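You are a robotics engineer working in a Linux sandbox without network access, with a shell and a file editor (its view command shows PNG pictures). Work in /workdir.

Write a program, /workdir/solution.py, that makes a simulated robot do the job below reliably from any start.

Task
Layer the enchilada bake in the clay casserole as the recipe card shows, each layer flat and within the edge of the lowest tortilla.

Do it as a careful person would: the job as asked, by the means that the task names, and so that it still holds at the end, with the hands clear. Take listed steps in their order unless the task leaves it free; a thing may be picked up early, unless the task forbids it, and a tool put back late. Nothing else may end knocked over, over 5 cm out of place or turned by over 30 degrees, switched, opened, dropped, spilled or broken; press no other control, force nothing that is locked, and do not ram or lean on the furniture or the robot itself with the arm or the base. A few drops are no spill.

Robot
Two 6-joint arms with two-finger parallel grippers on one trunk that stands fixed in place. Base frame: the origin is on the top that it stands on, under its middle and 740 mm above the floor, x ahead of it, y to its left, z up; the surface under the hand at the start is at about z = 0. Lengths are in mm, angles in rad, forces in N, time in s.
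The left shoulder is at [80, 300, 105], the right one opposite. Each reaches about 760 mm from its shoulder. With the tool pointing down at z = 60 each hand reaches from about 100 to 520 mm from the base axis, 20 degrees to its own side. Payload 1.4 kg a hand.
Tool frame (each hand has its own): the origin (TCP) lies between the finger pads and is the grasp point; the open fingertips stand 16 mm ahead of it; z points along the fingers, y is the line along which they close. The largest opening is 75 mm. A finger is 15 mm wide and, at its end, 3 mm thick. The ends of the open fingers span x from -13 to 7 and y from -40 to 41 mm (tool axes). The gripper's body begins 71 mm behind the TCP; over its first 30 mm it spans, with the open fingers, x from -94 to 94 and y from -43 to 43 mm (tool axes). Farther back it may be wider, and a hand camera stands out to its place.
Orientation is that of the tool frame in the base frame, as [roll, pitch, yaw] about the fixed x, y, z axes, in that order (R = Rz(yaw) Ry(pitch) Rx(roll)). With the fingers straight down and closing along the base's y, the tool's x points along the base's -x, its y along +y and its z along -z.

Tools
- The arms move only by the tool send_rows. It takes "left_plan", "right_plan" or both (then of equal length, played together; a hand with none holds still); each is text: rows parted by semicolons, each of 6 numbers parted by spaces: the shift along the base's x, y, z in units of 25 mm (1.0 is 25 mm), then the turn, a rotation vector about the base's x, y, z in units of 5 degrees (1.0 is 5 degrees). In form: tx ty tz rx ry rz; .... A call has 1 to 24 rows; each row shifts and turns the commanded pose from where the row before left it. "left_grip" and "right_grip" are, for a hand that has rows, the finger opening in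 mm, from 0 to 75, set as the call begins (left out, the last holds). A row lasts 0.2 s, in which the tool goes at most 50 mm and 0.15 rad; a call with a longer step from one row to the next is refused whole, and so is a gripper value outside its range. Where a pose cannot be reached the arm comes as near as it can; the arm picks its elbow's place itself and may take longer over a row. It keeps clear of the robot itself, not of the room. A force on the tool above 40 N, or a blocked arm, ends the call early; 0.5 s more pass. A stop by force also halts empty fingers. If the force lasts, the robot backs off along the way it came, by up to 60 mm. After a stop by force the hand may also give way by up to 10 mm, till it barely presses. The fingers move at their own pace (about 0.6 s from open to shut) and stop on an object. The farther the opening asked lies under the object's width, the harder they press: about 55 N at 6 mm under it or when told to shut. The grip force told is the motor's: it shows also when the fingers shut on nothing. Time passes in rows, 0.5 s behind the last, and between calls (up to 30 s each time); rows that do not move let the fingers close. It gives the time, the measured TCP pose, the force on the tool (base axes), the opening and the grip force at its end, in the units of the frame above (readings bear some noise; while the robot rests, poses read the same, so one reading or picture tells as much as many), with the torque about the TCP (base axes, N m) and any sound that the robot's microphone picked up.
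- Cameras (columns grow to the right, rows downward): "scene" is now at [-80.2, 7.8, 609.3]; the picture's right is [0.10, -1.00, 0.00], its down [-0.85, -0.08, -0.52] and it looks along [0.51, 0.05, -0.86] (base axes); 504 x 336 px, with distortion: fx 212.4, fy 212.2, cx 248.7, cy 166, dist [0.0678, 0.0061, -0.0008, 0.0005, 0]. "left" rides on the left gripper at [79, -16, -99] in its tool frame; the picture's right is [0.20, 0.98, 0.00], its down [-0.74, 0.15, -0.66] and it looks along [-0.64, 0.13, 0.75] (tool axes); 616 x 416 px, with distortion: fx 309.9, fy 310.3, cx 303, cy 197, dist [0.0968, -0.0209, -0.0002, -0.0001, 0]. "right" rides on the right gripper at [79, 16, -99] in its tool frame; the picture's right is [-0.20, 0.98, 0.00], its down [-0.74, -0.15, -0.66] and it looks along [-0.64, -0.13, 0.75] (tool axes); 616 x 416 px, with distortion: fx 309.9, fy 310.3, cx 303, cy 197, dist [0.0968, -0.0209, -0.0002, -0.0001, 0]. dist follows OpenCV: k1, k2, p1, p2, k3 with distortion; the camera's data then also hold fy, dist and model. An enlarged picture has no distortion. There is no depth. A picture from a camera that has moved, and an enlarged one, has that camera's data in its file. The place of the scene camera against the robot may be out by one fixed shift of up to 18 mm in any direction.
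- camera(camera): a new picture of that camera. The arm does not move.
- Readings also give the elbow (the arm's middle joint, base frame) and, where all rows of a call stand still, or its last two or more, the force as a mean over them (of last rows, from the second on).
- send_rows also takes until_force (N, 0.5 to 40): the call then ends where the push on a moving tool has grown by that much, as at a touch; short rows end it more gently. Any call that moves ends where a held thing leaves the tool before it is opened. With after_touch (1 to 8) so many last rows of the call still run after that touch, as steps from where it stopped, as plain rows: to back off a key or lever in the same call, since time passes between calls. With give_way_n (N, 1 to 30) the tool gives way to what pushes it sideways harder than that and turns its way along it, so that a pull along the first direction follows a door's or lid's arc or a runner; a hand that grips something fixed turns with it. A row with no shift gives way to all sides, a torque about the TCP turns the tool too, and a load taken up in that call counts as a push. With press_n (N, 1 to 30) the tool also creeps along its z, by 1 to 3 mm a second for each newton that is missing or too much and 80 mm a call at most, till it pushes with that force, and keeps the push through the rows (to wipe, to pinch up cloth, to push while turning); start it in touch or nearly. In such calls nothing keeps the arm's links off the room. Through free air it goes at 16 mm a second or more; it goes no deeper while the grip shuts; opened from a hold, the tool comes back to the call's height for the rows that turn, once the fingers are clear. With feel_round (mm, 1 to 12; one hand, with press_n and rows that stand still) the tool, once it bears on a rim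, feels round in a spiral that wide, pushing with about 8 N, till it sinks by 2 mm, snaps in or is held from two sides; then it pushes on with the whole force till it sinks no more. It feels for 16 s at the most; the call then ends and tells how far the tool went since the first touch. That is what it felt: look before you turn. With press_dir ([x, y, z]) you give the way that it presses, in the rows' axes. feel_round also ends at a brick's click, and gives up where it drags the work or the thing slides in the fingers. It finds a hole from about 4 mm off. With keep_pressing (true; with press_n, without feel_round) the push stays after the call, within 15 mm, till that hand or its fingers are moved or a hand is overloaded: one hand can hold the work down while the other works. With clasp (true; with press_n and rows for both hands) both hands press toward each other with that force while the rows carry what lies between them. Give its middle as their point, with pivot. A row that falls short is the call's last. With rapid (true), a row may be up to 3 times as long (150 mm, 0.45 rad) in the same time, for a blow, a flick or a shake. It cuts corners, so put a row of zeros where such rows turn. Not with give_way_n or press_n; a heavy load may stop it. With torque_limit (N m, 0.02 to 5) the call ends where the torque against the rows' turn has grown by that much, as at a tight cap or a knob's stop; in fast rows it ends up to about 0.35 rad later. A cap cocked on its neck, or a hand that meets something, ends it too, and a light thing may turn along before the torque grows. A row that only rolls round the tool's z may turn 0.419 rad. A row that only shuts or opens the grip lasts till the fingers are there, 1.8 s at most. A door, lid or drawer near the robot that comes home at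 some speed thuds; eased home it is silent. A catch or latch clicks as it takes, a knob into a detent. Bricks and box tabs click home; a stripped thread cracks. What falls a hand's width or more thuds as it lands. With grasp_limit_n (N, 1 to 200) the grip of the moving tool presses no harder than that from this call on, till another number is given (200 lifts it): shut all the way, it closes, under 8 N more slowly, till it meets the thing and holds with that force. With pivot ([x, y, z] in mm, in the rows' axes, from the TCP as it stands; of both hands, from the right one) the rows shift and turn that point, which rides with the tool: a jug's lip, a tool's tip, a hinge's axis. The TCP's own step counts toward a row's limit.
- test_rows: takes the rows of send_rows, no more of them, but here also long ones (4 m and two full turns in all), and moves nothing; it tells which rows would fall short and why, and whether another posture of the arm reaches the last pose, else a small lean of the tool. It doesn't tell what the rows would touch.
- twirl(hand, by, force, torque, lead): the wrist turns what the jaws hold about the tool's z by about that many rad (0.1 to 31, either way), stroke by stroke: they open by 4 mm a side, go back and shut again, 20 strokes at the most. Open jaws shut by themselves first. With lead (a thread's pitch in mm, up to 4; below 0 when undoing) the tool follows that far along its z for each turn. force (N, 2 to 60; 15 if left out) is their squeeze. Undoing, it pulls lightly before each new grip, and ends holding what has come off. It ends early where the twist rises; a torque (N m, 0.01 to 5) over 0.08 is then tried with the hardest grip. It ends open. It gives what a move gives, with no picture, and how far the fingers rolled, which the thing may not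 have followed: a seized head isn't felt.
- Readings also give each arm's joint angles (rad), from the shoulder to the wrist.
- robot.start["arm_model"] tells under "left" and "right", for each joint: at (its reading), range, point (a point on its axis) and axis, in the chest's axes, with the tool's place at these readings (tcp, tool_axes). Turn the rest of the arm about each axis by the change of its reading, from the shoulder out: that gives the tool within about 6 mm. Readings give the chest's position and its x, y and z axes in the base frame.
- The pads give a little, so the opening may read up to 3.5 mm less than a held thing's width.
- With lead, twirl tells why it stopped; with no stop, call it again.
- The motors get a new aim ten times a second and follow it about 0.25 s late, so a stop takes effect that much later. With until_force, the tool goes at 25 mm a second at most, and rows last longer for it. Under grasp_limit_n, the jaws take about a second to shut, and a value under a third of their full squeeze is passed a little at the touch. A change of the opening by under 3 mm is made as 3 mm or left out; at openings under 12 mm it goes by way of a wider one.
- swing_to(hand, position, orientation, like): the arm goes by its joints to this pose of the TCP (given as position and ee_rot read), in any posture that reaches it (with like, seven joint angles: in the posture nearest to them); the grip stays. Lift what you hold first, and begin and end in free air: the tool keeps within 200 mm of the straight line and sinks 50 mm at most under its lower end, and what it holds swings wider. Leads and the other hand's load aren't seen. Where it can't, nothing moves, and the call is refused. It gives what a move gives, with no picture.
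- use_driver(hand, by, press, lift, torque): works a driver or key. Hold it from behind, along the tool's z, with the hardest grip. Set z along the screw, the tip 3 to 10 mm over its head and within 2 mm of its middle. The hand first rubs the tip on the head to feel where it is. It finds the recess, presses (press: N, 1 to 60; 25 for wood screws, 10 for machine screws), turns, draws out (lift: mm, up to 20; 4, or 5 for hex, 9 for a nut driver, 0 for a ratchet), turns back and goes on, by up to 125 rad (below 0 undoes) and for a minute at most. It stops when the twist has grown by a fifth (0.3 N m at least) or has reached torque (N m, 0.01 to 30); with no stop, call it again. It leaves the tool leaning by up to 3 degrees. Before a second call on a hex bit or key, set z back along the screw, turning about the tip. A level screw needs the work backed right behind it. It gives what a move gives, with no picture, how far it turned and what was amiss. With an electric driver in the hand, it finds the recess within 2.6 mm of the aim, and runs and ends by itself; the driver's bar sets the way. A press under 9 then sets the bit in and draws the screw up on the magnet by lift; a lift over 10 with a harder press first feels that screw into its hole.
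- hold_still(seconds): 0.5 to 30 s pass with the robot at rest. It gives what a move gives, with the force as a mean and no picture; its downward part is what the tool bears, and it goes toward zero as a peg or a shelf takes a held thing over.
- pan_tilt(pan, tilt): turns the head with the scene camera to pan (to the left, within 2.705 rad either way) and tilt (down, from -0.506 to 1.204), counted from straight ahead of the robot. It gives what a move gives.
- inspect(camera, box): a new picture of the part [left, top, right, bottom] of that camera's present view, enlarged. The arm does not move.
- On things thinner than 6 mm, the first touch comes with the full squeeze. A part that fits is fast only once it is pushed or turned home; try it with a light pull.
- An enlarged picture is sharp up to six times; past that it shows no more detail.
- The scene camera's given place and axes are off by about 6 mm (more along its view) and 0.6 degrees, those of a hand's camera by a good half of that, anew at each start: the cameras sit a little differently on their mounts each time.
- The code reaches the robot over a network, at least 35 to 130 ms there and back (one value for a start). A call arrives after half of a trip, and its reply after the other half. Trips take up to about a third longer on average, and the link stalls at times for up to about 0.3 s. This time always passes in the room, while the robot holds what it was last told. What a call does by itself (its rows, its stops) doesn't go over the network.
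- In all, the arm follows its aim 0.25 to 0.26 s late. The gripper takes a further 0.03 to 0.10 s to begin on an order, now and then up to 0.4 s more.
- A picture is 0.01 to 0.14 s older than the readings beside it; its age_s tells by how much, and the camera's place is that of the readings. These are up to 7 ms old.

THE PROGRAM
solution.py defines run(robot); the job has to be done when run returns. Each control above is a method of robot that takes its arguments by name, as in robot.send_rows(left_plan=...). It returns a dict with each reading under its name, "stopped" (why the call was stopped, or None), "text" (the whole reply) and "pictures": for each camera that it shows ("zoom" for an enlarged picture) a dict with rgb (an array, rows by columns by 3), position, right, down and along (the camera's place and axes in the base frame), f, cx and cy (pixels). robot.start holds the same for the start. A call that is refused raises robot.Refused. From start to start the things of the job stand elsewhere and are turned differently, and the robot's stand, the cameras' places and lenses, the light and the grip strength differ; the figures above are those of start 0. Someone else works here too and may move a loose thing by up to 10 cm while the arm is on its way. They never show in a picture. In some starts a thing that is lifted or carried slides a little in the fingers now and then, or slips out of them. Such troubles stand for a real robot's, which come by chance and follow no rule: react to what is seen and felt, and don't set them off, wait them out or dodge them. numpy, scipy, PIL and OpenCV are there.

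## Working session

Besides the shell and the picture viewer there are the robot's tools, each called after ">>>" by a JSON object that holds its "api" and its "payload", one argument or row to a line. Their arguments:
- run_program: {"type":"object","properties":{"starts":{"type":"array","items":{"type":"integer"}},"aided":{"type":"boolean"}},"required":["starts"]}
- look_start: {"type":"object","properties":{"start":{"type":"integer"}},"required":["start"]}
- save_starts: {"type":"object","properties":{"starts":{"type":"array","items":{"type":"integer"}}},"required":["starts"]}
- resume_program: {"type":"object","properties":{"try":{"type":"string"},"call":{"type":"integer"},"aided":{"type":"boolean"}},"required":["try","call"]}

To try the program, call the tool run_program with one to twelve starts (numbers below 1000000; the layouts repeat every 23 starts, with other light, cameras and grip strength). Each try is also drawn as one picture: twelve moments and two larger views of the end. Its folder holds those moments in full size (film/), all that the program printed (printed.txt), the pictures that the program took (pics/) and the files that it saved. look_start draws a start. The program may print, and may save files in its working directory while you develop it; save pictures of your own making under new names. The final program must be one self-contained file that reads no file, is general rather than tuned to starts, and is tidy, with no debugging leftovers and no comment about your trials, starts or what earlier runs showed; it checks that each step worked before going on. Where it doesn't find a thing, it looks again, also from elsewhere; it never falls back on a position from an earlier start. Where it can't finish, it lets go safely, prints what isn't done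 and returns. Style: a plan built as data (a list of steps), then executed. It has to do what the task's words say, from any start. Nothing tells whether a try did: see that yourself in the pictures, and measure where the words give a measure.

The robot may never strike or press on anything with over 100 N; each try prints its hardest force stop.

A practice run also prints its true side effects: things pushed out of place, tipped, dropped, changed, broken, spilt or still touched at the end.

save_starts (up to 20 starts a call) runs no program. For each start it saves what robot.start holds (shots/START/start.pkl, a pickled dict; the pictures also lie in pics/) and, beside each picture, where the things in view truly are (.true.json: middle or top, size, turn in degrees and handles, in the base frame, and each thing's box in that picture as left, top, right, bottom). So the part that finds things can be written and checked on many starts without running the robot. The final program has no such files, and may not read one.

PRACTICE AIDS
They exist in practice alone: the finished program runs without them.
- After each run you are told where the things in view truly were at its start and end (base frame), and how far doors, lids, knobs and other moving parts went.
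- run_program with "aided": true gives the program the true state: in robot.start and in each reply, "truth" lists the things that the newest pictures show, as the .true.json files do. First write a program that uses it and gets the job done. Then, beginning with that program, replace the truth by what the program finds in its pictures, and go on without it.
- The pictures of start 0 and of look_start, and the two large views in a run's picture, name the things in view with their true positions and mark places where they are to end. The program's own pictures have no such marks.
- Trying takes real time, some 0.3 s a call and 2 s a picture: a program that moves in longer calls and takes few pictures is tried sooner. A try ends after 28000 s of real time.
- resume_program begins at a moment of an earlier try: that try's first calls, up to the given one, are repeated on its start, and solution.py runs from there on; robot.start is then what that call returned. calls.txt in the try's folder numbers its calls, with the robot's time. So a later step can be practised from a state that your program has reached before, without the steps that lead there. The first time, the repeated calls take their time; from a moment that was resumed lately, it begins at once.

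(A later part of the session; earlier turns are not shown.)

```bash
cd /workdir; wc -l src/*.py; cat src/p1*.py src/p2*.py
```

```text
  203 src/p1_geometry.py
  347 src/p2_camera.py
  152 src/p3_arm.py
  345 src/p4_vision.py
  164 src/p5_room.py
  222 src/p6_skills.py
  381 src/p7_job.py
 1814 total
"""Layers the enchilada bake in the clay casserole, in the order of the recipe card.

The joint readings are a few degrees off, so each arm calibrates itself against the round
things that its hand camera sees, and looks again before every grasp and every placing.
Lengths are in mm and angles in rad, unless a name or a comment says degrees.
"""
from contextlib import suppress
from dataclasses import dataclass, field, replace

import cv2
import numpy as np
from numpy.lib.stride_tricks import sliding_window_view
from scipy.ndimage import gaussian_filter, map_coordinates, maximum_filter, uniform_filter1d
from scipy.sparse.csgraph import dijkstra
from scipy.spatial.transform import Rotation


class Trouble(Exception):
    """A step did not work out."""


# ------------------------------------------------------------------------------------ geometry

X, Y, Z = range(3)
UP = np.array([0.0, 0.0, 1.0])
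SIDES = {"left": 1.0, "right": -1.0}
JOINT_RANGE = np.array([[-2.583, 3.019], [-1.536, 2.059], [0.035, 3.054],
                        [-1.536, 1.536], [0.035, 3.107], [-2.059, 2.059]])
ELBOW_LEAST = 0.38
WRIST_TO_TCP = np.array([44.0, 0.0, 166.3])
TIP = np.array([0.0, 0.0, 16.0])


def vector(x, y, z):
    return np.stack(np.broadcast_arrays(x, y, z), -1).astype(float)


def level(heading):
    return vector(np.cos(heading), np.sin(heading), 0)


def at_height(point, z):
    return vector(point[..., X], point[..., Y], z)


def norm(v):
    return np.linalg.norm(v, axis=-1)


def bearing(v):
    return np.arctan2(v[..., Y], v[..., X])


def ring(centre, radius, count=72):
    return centre + np.reshape(radius, (-1, 1)) * level(np.arange(count) * 2 * np.pi / count)


def from_segment(points, a, b):
    """Distances of points from the straight piece between a and b."""
    a, along = a[..., None, :], (b - a)[..., None, :]
    part = np.clip(((points - a) * along).sum(-1) / (along**2).sum(-1), 0, 1)
    return norm(points - a - part[..., None] * along)


def grid(*axes):
    return [a.ravel() for a in np.meshgrid(*axes, indexing="ij")]


def shift(offset):
    """Poses are 4 x 4 matrices; this and the following functions also take stacks of them."""
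    offset = np.asarray(offset, float)
    pose = np.broadcast_to(np.eye(4), offset.shape[:-1] + (4, 4)).copy()
    pose[..., :3, 3] = offset
    return pose


def spin(axis, angle):
    pose = shift(np.zeros(np.shape(angle) + (3,)))
    a, b = (axis + 1) % 3, (axis + 2) % 3
    pose[..., a, a] = pose[..., b, b] = np.cos(angle)
    pose[..., b, a], pose[..., a, b] = np.sin(angle), -np.sin(angle)
    return pose


def make_pose(position, axes):
    pose = shift(position)
    pose[:3, :3] = axes
    return pose


def place_of(pose):
    return pose[..., :3, 3]


def carry(pose, points):
    return points @ np.swapaxes(pose[..., :3, :3], -1, -2) + place_of(pose)[..., None, :]


def tip_pose(tip, heading, pitch, roll=0.0, lean=0.0):
    """The tool with the middle of its fingertips at tip, pointing along heading, pitch below level."""
    return (shift(tip) @ spin(Z, heading) @ spin(Y, pitch) @ spin(X, roll)
            @ spin(Y, np.pi / 2 - np.asarray(lean)) @ shift(-TIP))


def tip_of(pose):
    return place_of(pose @ shift(TIP))


def arm_base(side):
    return np.array([60.0, 300.0 * side, 105.0])


def arm_links(side, q):
    """Poses of the shoulder, the elbow, the two wrist joints and the tool."""
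    shoulder = shift(arm_base(side)) @ spin(Z, -side * q[..., 0]) @ shift([20, 0, 0]) @ spin(Y, q[..., 1])
    elbow = shoulder @ shift([0, 0, 264]) @ spin(Y, q[..., 2] - np.pi / 2)
    wrist = elbow @ shift([245, 0, 60]) @ spin(Y, q[..., 3])
    hand = wrist @ shift([74, 0, 0]) @ spin(Z, side * (q[..., 4] - np.pi / 2))
    tool = hand @ spin(X, -side * q[..., 5]) @ spin(Y, np.pi / 2) @ shift(WRIST_TO_TCP)
    return shoulder, elbow, wrist, hand, tool


def tool_pose(side, q):
    return arm_links(side, q)[-1]


def solve_joints(side, pose):
    """Joint angles for a tool pose; NaN where it is too far away."""
    upper, fore = 264.0, np.hypot(245, 60)
    hand = place_of(pose @ shift(-WRIST_TO_TCP)) - arm_base(side)
    yaw = bearing(hand)
    local = spin(Z, -yaw) @ pose
    sway = np.arcsin(np.clip(local[..., Y, Z], -1, 1))
    dip = np.arctan2(-local[..., Z, Z], local[..., X, Z])
    out = norm(hand[..., :2]) - 20 - 74 * np.cos(dip)
    high = hand[..., Z] + 74 * np.sin(dip)
    span = np.hypot(out, high)
    with np.errstate(invalid="ignore"):
        lift = np.arctan2(out, high) - np.arccos((upper**2 + span**2 - fore**2) / (2 * upper * span))
    slope = np.arctan2(upper * np.cos(lift) - high, out - upper * np.sin(lift)) + np.arctan2(60, 245)
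    rest = spin(Z, -sway) @ spin(Y, -dip) @ local
    return np.stack([-side * yaw, lift, slope - lift + np.pi / 2, dip - slope, np.pi / 2 + side * sway,
                     -side * np.arctan2(rest[..., Z, Y], rest[..., Y, Y])], -1)


def joint_room(q):
    """How far the tightest joint is from its stop; below 0 where the pose can't be reached."""
    room = np.minimum(q - JOINT_RANGE[:, 0], JOINT_RANGE[:, 1] - q).min(-1)
    return np.nan_to_num(room, nan=-1.0)


def gravity_load(side, q):
    """The weight's moment (kg m) about the shoulder, the elbow and the two wrist joints."""
    links = arm_links(side, q)
    places = np.stack([place_of(link) for link in links], -2) / 1000
    mass = np.array([0.0, 1.0, 0.55, 0.55, 0.25])
    axes = [link[..., :3, Y] for link in links[:3]] + [side * links[3][..., :3, Z]]
    levers = [mass[j:] @ (places[..., j:, :] - places[..., j, None, :]) for j in range(4)]
    return np.stack([(np.cross(lever, -UP) * axis).sum(-1) for lever, axis in zip(levers, axes)], -1)


FINGER_OUTLINE = np.array([[-45, 2.2, -27], [-18, 0, 1.4], [-5.2, -0.2, 15.3], [5.5, -0.4, 14.6],
                           [5.7, 2.4, 15.9], [5.6, 7.5, -11], [5.6, 23, -48]])


def on_finger(points, sign, opening):
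    """Points given from a finger's inner face, in the tool's frame."""
    return (points + [0, opening / 2, 0]) * [1, sign, 1]


def subdivide(corners, step):
    pieces = [np.linspace(a, b, int(norm(b - a) // step) + 3)[1:-1] for a, b in zip(corners, corners[1:])]
    return np.concatenate(pieces)


def hand_shape(side, opening):
    """Points on the fingers, and points on the rest of the hand, in the tool's frame."""
    finger = np.r_[FINGER_OUTLINE, subdivide(FINGER_OUTLINE, 14), [[-18, 5, 1], [-45, 12, -27], [-70, 13, -44]]]
    fingers = np.concatenate([on_finger(finger, sign, opening) for sign in (-1, 1)])
    plate = np.r_[vector(*grid(np.linspace(-96, 10, 6), [-44, 44], [-58, -80])),
                  vector(*grid([-96, 10], [-15, 15], [-58, -92]))]
    wrist = np.concatenate([ring(np.array([-44, 0, z]), 31, 8) for z in (-105, -135, -170)])
    camera = np.array([[90, 0, -92], [104, 0, -109], [88, 0, -124], [72, 0, -106]])
    camera = np.r_[camera + [0, 12, 0], camera - [0, 12, 0], [[20, 0, -115], [50, 0, -110]]] - [0, 17 * side, 0]
    return fingers, np.r_[plate, wrist, camera]


HOUSING_RADII = np.array([50.0, 45.0, 35.0, 42.0, 40.0, 38.0])


def housings(links):
    """Middles of the balls that cover the elbow, the forearm and the wrist."""
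    return np.concatenate([carry(links[1], np.array([[0, 0, 0], [0, 0, 60], [120, 0, 60]])),
                           carry(links[2], np.array([[0, 0, 0], [74, 0, 0], [74, 0, 55]]))], -2)


def self_clearance(side, q, opening):
    """How far the hand keeps from its own arm's foot and upper arm."""
    links = arm_links(side, q)
    hand = carry(links[-1], np.concatenate(hand_shape(side, opening)))
    foot, wing = at_height(arm_base(side), 0), np.array([0, 80, 0])
    return np.min([from_segment(hand, foot, arm_base(side)) - 70, from_segment(hand, foot - wing, foot + wing) - 55,
                   from_segment(hand, place_of(links[0]), place_of(links[1])) - 35], (0, -1))


# ------------------------------------------------------------------------------------ pictures

class Lens:
    """Maps between points in a camera's frame and its pixels."""

    def __init__(self, picture):
        self.size = np.array(picture["rgb"].shape[1::-1])
        self.focal = np.array([picture["f"], picture.get("fy", picture["f"])])
        self.middle = np.array([picture["cx"], picture["cy"]])
        self.radial = np.asarray(picture.get("dist", [0, 0]), float)[:2]

    def stretch(self, plane):
        r2 = np.minimum((plane**2).sum(-1, keepdims=True), 2.5)
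        return 1 + r2 * (self.radial[0] + r2 * self.radial[1])

    def pixels(self, points):
        plane = points[..., :2] / np.maximum(points[..., 2:], 1e-3)
        return plane * self.stretch(plane) * self.focal + self.middle

    def rays(self, pixels):
        plane = seen = (pixels - self.middle) / self.focal
        for _ in range(6):
            plane = seen / self.stretch(plane)
        rays = vector(plane[..., 0], plane[..., 1], 1)
        return rays / norm(rays)[..., None]


def seen_from(camera, points):
    return (points - place_of(camera)[..., None, :]) @ camera[..., :3, :3]


def lookup(mask, pixels):
    """The mask's values at these pixels; False outside it."""
    size = np.array(mask.shape[::-1])
    pixels = np.nan_to_num(pixels, nan=-1.0)
    index = np.clip(pixels, 0, size - 1).astype(int)
    return mask[index[..., 1], index[..., 0]] & ((pixels >= 0) & (pixels < size)).all(-1)


BRIGHT, PALE, RED, GREEN, WARM = (1, 0, 0), (0, 0, 1), (1, -1, 0), (-0.6, 1, -0.4), (1, 0, -1)


def tinted(rgb, tint):
    """A weighted sum of the colours' logarithms; with weights that add up to 0, shade hardly changes it."""
    return np.log(rgb + np.float32(12)) @ np.float32(tint)


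class Shot:
    """A hand camera's picture, the joint angles at which it was taken, and the part that the hand leaves free."""

    def __init__(self, rgb, joints, free):
        self.rgb, self.joints, self.free = cv2.GaussianBlur(rgb, (0, 0), 0.8), joints, free
        self.plain_green = np.median(tinted(self.rgb[::4, ::4], GREEN))

    def channel(self, tint):
        return tinted(self.rgb, tint)


def find_edges(image, pixels, reach, least):
    """Where the image falls most steeply across an outline, going to its left-hand side.

    Gives the outline's normals, the edge points, and which of those are clear edges.
    """
    along = np.gradient(pixels, axis=0)
    normals = np.c_[-along[:, 1], along[:, 0]] / (norm(along)[:, None] + 1e-9)
    steps = np.arange(-reach - 1, reach + 1.01, 0.25)
    samples = pixels[:, None] + steps[:, None] * normals[:, None]
    fall = -4 * np.gradient(map_coordinates(image, samples.T[::-1], order=1, mode="nearest").T, axis=1)
    best = fall.argmax(1)
    clear = (fall.max(1) > least) & (abs(steps[best]) <= reach)
    return normals, samples[np.arange(len(best)), best], clear


# -------------------------------------------------------------------------------------- things

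def mushroom_face(x, y):
    cap = (np.hypot(x / 19.3, (y + 4) / 21.8) < 1) & (y > -4.5)
    gills = np.hypot((abs(x) - 12) / 4.8, (y + 1.6) / 2.1) < 1
    return cap & ~gills | (abs(x) < 6.5) & (y > -17.5) & (y < 0)


def onion_face(x, y):
    return (np.hypot(x, y + 11) < 22) & (y > -11)


@dataclass(frozen=True)
class Kind:
    """A kind of thing: its size, the height of its edge, the tint in which it stands out, by how much
    it is greener than the table, and its face unless that is round."""
    name: str
    radius: float
    height: float
    tint: tuple
    greener: tuple = (-np.inf, np.inf)
    face: object = None

    def covers(self, x, y):
        return self.face(x, y) if self.face else np.hypot(x, y) < self.radius


DISH = Kind("casserole", 100.0, 43.0, RED)
TORTILLA = Kind("tortilla", 69.1, 19.0, BRIGHT)
CHEESE = Kind("cheese slice", 56.2, 19.0, BRIGHT)
MUSHROOM = Kind("mushroom slice", 20.0, 10.0, PALE, (-0.03, 0.04), mushroom_face)
ONION = Kind("onion slice", 24.0, 10.0, PALE, (0.018, 0.11), onion_face)
JALAPENO = Kind("jalapeno ring", 14.0, 10.0, GREEN, (0.12, np.inf))
SHEETS, TOPPINGS = (TORTILLA, CHEESE), (MUSHROOM, ONION, JALAPENO)
ROUNDS = (DISH, *SHEETS)
RIM_WIDTH, DISH_FLOOR, DISH_FLOOR_RADIUS = 6.0, 7.0, 85.0
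SHEET_THICKNESS, TOPPING_THICKNESS, SLATE_HEIGHT = 2.0, 10.0, 8.0
SLAT_WIDTH, SLAT_HEIGHT, SLAT_PITCH = 14.0, 18.0, {TORTILLA: 43.7, CHEESE: 46.5}
CARD_WIDTH, CARD_HEIGHT, CARD_OVERHANG, CARD_LEAN = 420.0, 297.0, 35.0, np.radians(27)


# --------------------------------------------------------------------------------- calibration

@dataclass
class Lie:
    """How a topping lies: which way and how far off the slate begins, its lean on that edge, its face's height."""
    uphill: float = 0.0
    edge: float = np.inf
    tilt: float = 0.0
    height: float = TOPPING_THICKNESS

    @property
    def slope(self):
        return np.tan(self.tilt) * level(self.uphill)

    @property
    def normal(self):
        return np.cos(self.tilt) * (UP - self.slope)


@dataclass(eq=False)
class Landmark:
    """A thing whose middle and wavy outline are part of an arm's calibration."""
    kind: Kind
    index: np.ndarray
    yaw: float = 0.0
    support: float = 0.0
    lie: Lie = None

    def centre(self, state):
        return state[self.index[:3]]

    def outline(self, state, inset=0.0):
        angle = np.arange(72) * 2 * np.pi / 72
        waves = np.c_[np.cos(3 * angle), np.sin(3 * angle), np.cos(7 * angle), np.sin(7 * angle)]
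        return ring(self.centre(state), self.kind.radius - inset + waves @ state[self.index[3:]])


class Calibration:
    """A Kalman filter over one arm's errors and the places of the things it has seen."""

    OFFSET, SAG, BASE, MOUNT, TWIST, SLACK = (slice(0, 6), slice(6, 10), slice(10, 13),
                                              slice(13, 16), slice(16, 19), slice(19, 25))
    SLACK_SIZE = np.array([0.002, 0.002, 0.002, 0.003, 0.004, 0.004])
    PIXEL_NOISE = 1.5

    def __init__(self, side, joints, picture):
        self.side, self.first, self.last = side, joints, joints
        self.lens = Lens(picture)
        axes = np.array([picture["right"], picture["down"], picture["along"]]).T
        camera = make_pose(picture["position"], Rotation.from_matrix(axes).as_matrix())
        self.mount = np.linalg.inv(tool_pose(side, joints)) @ camera
        self.state = np.zeros(25)
        self.state[1], self.state[self.SAG] = -0.021, (0.019, 0.024, 0.15, 0.1)
        spread = np.r_[0.01, 0.012, 0.015, 0.025, 0.03, 0.04, 0.004, 0.008, 0.04, 0.06,
                       3, 3, 3, 4, 3, 4, 0.004, 0.004, 0.004, self.SLACK_SIZE]
        self.covariance = np.diag(spread**2)
        self.landmarks = []

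    def bent(self, q, state):
        error = state[self.OFFSET] + state[self.SLACK] + np.zeros_like(q)
        error[..., 1:5] += state[self.SAG] * gravity_load(self.side, q)
        return error

    def base_shift(self, state):
        """The readings are about right where the arm starts, whatever its joints' errors."""
        error = self.bent(self.first, state) - state[self.SLACK]
        read, true = tool_pose(self.side, np.array([self.first, self.first + error]))
        return state[self.BASE] + place_of(read) - place_of(true)

    def links(self, q, state=None):
        """Where the arm's links truly are at these joint readings."""
        state = self.state if state is None else state
        return shift(self.base_shift(state)) @ np.array(arm_links(self.side, q + self.bent(q, state)))

    def tool(self, q, state=None):
        return self.links(q, state)[-1]

    def joints(self, pose):
        """The joint readings at which the tool is truly at this pose."""
        true = solve_joints(self.side, shift(-self.base_shift(self.state)) @ pose)
        return true - self.bent(true - self.bent(true, self.state), self.state)

    def mounted(self, state=None):
        state = self.state if state is None else state
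        return shift(state[self.MOUNT]) @ self.mount @ make_pose(
            np.zeros(3), Rotation.from_rotvec(state[self.TWIST]).as_matrix())

    def camera(self, q, state=None):
        return self.tool(q, state) @ self.mounted(state)

    def project(self, camera, points):
        return self.lens.pixels(seen_from(camera, points))

    def locate(self, shot, pixel, height):
        """The point at this height that shows at the pixel."""
        camera = self.camera(shot.joints)
        ray = camera[:3, :3] @ self.lens.rays(pixel)
        return place_of(camera) + ray * (height - place_of(camera)[Z]) / ray[Z]

    def free_view(self, opening):
        """The part of the picture that isn't hidden by the hand."""
        width, height = self.lens.size
        hidden = np.zeros((height, width), np.uint8)
        finger = np.r_[FINGER_OUTLINE, [[6, 26, -56], [6, 26, -66], [6, 0, -66], [-75, 2, -58]]]
        for sign in (-1, 1):
            corners = np.clip(self.project(self.mounted(), on_finger(finger, sign, opening)), -5000, 5000)
            cv2.fillConvexPoly(hidden, cv2.convexHull(corners.round().astype(np.int32)), 1)
        slider = self.project(self.mounted(), vector(10, np.array([-40, 0, 40]), -63))
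        hidden[int(slider[:, 1].min()):] = 1
        hidden[:1] = hidden[:, :1] = hidden[:, -1:] = 1
        return cv2.dilate(hidden, np.ones((11, 11), np.uint8)) == 0

    def move_on(self, q):
        """The play in the joints settles anew as they turn."""
        keep = np.ones(len(self.state))
        keep[self.SLACK] = np.exp(-norm(q - self.last) / 0.4 - 0.05)
        self.state = self.state * keep
        self.covariance = self.covariance * np.outer(keep, keep)
        self.covariance[self.SLACK, self.SLACK] += np.diag((1 - keep[self.SLACK]**2) * self.SLACK_SIZE**2)
        self.last = q

    def add(self, kind, centre, height_spread=0.1):
        landmark = Landmark(kind, len(self.state) + np.arange(7))
        self.state = np.r_[self.state, centre, np.zeros(4)]
        self.covariance = np.pad(self.covariance, (0, 7))
        self.covariance[landmark.index, landmark.index] = np.r_[40, 40, height_spread,
                                                                np.full(4, 0.6 if kind in SHEETS else 0.01)]**2
        self.landmarks.append(landmark)
        return landmark

    def drop(self, landmark):
        self.state = np.delete(self.state, landmark.index)
        self.covariance = np.delete(np.delete(self.covariance, landmark.index, 0), landmark.index, 1)
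        self.landmarks.remove(landmark)
        for other in self.landmarks:
            other.index = other.index - 7 * (other.index[0] > landmark.index[0])

    def loosen(self, landmark, spread):
        """Allows that the thing may have shifted by about that much."""
        self.covariance[landmark.index[:2], landmark.index[:2]] += spread**2

    def centre(self, landmark):
        return landmark.centre(self.state)

    def known(self, *kinds):
        return [landmark for landmark in self.landmarks if landmark.kind in kinds]

    def nearest(self, kind, place, within):
        near = [m for m in self.known(kind) if norm((self.centre(m) - place)[:2]) < within]
        return min(near, key=lambda m: norm(self.centre(m) - place), default=None)

    def fuse(self, measure, landmarks, reaches, noise=PIXEL_NOISE):
        """Updates the filter; measure(reach) gives a function that tells a state's misses, in pixels."""
        prior, weight = self.state.copy(), np.linalg.inv(self.covariance)
        used = np.concatenate([np.arange(self.SLACK.stop), *(landmark.index for landmark in landmarks)])
        nudges = np.diag(np.sqrt(np.diag(self.covariance)) * 1e-3)[used]
        for reach in reaches:
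            misses, origin = measure(reach), self.state
            miss = misses(origin)
            slope = np.zeros((len(miss), len(origin)))
            slope[:, used] = np.array([(misses(origin + nudge) - miss) / nudge.max() for nudge in nudges]).T
            for _ in range(4):
                left = miss + slope @ (self.state - origin)
                trust = slope.T / (noise**2 * (1 + (left / (reach / 3))**2))
                information = weight + trust @ slope
                self.state = self.state - np.linalg.solve(information, trust @ left + weight @ (self.state - prior))
        self.covariance = np.linalg.inv(information)

    def fit_points(self, shot, landmarks, pixels, noise):
        """Refines the filter from the pixels at which the landmarks' middles show."""
        def misses(state):
            centres = np.array([landmark.centre(state) for landmark in landmarks])
            return (self.project(self.camera(shot.joints, state), centres) - pixels).ravel()

        self.fuse(lambda reach: misses, landmarks, (300, 8 * noise), noise)

    def fit_outlines(self, outlines, curves, landmarks, reaches):
        """Pulls outlines onto the edges in pictures; tells for each how many points show and how many fit.

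        outlines(state) gives the pixels of each; curves holds for each the image, its mask of
        usable pixels, the least contrast, and which points count.
        """
        def search(reach):
            for pixels, (image, free, least, counts) in zip(outlines(self.state), curves):
                normals, edges, clear = find_edges(image, pixels, reach, least)
                shown = lookup(free, pixels) & counts
                yield normals * (shown & clear & lookup(free, edges))[:, None], edges, shown, pixels

        def measure(reach):
            normals, edges, *_ = map(np.concatenate, zip(*search(reach)))
            return lambda state: ((np.concatenate(outlines(state)) - edges) * normals).sum(1)

        self.fuse(measure, landmarks, reaches)
        return [(shown.sum(), (normals.any(1) & (norm(pixels - edges) < 1.5)).sum())
                for normals, edges, shown, pixels in search(3)]

    def fit_fingers(self, shots, opening):
        """Finds how the camera sits on the hand, from the fingers' outline against changing backgrounds."""
        image = tinted(np.mean([shot.rgb for shot in shots], 0), BRIGHT)
        outline = subdivide(FINGER_OUTLINE, 6)
        fingers = [on_finger(outline, sign, opening)[::-sign] for sign in (-1, 1)]
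        curves = [(-image, np.ones(image.shape, bool), 0.05, True)] * 2
        self.fit_outlines(lambda state: [self.project(self.mounted(state), finger) for finger in fingers],
                          curves, [], (24, 12, 5, 3))

    def fit_rounds(self, shot, landmarks, reaches=(10, 5, 3)):
        """Refines the filter from the edges of round things, and notes each one's share of fitting edge."""
        if not landmarks:
            return
        eye = place_of(self.camera(shot.joints))
        parts, curves = [], []
        for landmark in landmarks:
            if landmark.kind is DISH:
                rim = landmark.outline(self.state)
                outward = (rim - self.centre(landmark)) / DISH.radius
                wall_hidden = ((eye - rim) * outward).sum(1) < 0.1 * (eye[Z] - DISH.height)
                parts += [(landmark, 0.0), (landmark, RIM_WIDTH)]
                curves += [(shot.channel(RED), shot.free, 0.035, wall_hidden),
                           (-shot.channel((0.5, 0.5, 0)), shot.free, 0.035, True)]
            else:
                parts.append((landmark, 0.0))
                curves.append((shot.channel(landmark.kind.tint), shot.free, 0.04, True))

        def outlines(state):
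            camera = self.camera(shot.joints, state)
            return [self.project(camera, landmark.outline(state, inset)) for landmark, inset in parts]

        counts = self.fit_outlines(outlines, curves, landmarks, reaches)
        for landmark in landmarks:
            shown, fitting = np.sum([c for c, part in zip(counts, parts) if part[0] is landmark], 0)
            landmark.support = fitting / max(shown, 20)
```

```bash
cd /workdir; cat src/p3*.py
```

```text
# -------------------------------------------------------------------------------------- motion

class Stopped(Trouble):
    """A move ended early."""


class NoRoom(Trouble):
    """A move can't be planned."""


class Slipped(Trouble):
    """What the fingers held is gone."""


def eased(count):
    """Shares of a move, row by row, that begin and end gently."""
    t = np.arange(1, count + 1) / count
    return t - 0.6 * np.sin(2 * np.pi * t) / (2 * np.pi)


def pose_step(a, b):
    """The shift and the turn from one pose to the next, in the base's axes."""
    turn = Rotation.from_matrix(b[:3, :3] @ a[:3, :3].T).as_rotvec()
    return place_of(b) - place_of(a), turn


def between(a, b, shares):
    move, turn = pose_step(a, b)
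    return np.array([make_pose(place_of(a) + share * move, Rotation.from_rotvec(share * turn).as_matrix() @ a[:3, :3])
                     for share in shares])


class Arm:
    """Moves one arm to true poses, making up for its errors and its joints' friction."""

    FRICTION = np.array([0.005, 0.012, 0.011, 0.008, 0.008, 0.007])
    LEVER = np.array([350, 400, 350, 240, 170, 45])

    def __init__(self, robot, name):
        self.robot, self.name, self.side = robot, name, SIDES[name]
        self.base = arm_base(self.side)
        self.read(robot.start)
        self.aim, self.shots = self.joints, []
        self.lags = np.array([-self.FRICTION, self.FRICTION])
        self.model = Calibration(self.side, self.joints, robot.start["pictures"][name])

    def read(self, reply):
        axes = Rotation.from_euler("xyz", reply[f"{self.name}_ee_rot"]).as_matrix()
        self.joints = solve_joints(self.side, make_pose(reply[f"{self.name}_position"], axes))
        if np.isnan(self.joints).any():
            self.joints = np.delete(reply[f"{self.name}_joint angles"], 2)
        self.opening = float(reply[f"{self.name}_gripper_width"])
        self.force = np.array(reply[f"{self.name}_wrist_force"])

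    @property
    def pose(self):
        return self.model.tool(self.joints)

    @property
    def tip(self):
        return tip_of(self.pose)

    def send(self, aims, grip=None, **options):
        aims = np.clip(aims, JOINT_RANGE[:, 0] + 0.004, JOINT_RANGE[:, 1] - 0.004)
        poses = tool_pose(self.side, np.r_[[self.aim], aims])
        rows = []
        for a, b in zip(poses, poses[1:]):
            move, turn = pose_step(a, b)
            parts = int(max(norm(move) / 48, norm(turn) / 0.145)) + 1
            rows += [" ".join(f"{v:.4f}" for v in np.r_[move / 25, np.degrees(turn) / 5] / parts)] * parts
        if grip is not None:
            options[f"{self.name}_grip"] = float(grip)
        for first in range(0, len(rows), 24):
            reply = self.robot.send_rows(**{f"{self.name}_plan": ";".join(rows[first:first + 24])}, **options)
            self.read(reply)
            if reply["stopped"]:
                self.aim = self.joints
                raise (Slipped if "left the tool" in reply["stopped"] else Stopped)(reply["stopped"])
            if "out of reach" in reply["text"]:
                self.aim = self.joints
                raise Stopped(f"the {self.name} arm fell short")
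        self.aim = aims[-1]

    def friction(self):
        """The joints' mean lag behind their aims, and what friction adds to it either way."""
        return self.lags.mean(0), np.maximum((self.lags[1] - self.lags[0]) / 2, self.FRICTION / 2)

    def follow(self, path, **options):
        """Goes through these joint angles, a row each, aiming past them by the friction."""
        if np.isnan(path).any():
            raise Trouble(f"the {self.name} arm does not reach there")
        mean, friction = self.friction()
        load = np.clip((self.aim - self.joints - mean) / friction, -1, 1)
        aims = []
        for q, step in zip(path, np.diff(np.r_[[self.joints], path], axis=0)):
            load = np.clip(load + step / 0.0015, -1, 1)
            aims.append(q + mean + load * friction)
        self.send(np.array(aims), **options)

    def glide(self, *poses, pace=15.0, **options):
        """Goes in straight lines through the poses, at about pace mm a row."""
        corners = [self.pose, *poses]
        lengths = [max(norm(move), 200 * norm(turn), 1e-6) for move, turn in map(pose_step, corners, corners[1:])]
        ends = np.cumsum(lengths)
        way = []
        for gone in eased(int(ends[-1] // pace) + 1) * ends[-1]:
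            leg = min(np.searchsorted(ends, gone), len(poses) - 1)
            way.extend(between(corners[leg], corners[leg + 1], [1 - (ends[leg] - gone) / lengths[leg]]))
        self.follow(self.model.joints(np.array(way)), **options)

    def joint_path(self, start, end, pace):
        change = end - start
        fine = tool_pose(self.side, np.linspace(start, end, 20))
        length = norm(np.diff(place_of(fine), axis=0)).sum()
        turn = sum(norm(pose_step(a, b)[1]) for a, b in zip(fine, fine[1:]))
        count = int(max(length / pace, max(turn, abs(change).max()) * 280 / pace)) + 1
        return start + eased(count)[:, None] * change

    def swing(self, stations, pace=28.0, **options):
        """Goes by its joints through the stations, in free air, and learns how far they lag."""
        stations = [self.joints, *stations]
        self.follow(np.concatenate([self.joint_path(a, b, pace) for a, b in zip(stations, stations[1:])]), **options)
        moved = np.outer([-1, 1], stations[-1] - stations[-2]) > 0.08
        self.lags += 0.25 * moved * np.clip(self.aim - self.joints - self.lags, -0.012, 0.012)

    def settle(self, pose, within=1.5, tries=3):
        """Nudges the joints that friction has left short of the pose."""
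        goal = self.model.joints(pose)
        mean, friction = self.friction()
        for _ in range(tries):
            if norm(self.tip - tip_of(pose)) < within:
                return
            short = goal - self.joints
            way = np.sign(short)
            push = np.clip((self.aim - self.joints - mean) * way, 0.9 * friction, 2.2 * friction)
            self.send([np.where(abs(short) * self.LEVER > 0.45 * within, goal + mean + way * push, self.aim)] * 2)

    def creep(self, pose, pace=6.0):
        self.glide(pose, pace=pace)
        self.settle(pose, tries=2)

    def grip(self, opening, **options):
        self.send([self.aim] * 2, grip=opening, **options)

    def look(self):
        self.send([self.aim])
        picture = self.robot.camera(camera=self.name)["pictures"][self.name]
        self.model.move_on(self.joints)
        self.shots = self.shots[-29:] + [Shot(picture["rgb"], self.joints, self.model.free_view(self.opening))]
        return self.shots[-1]
```

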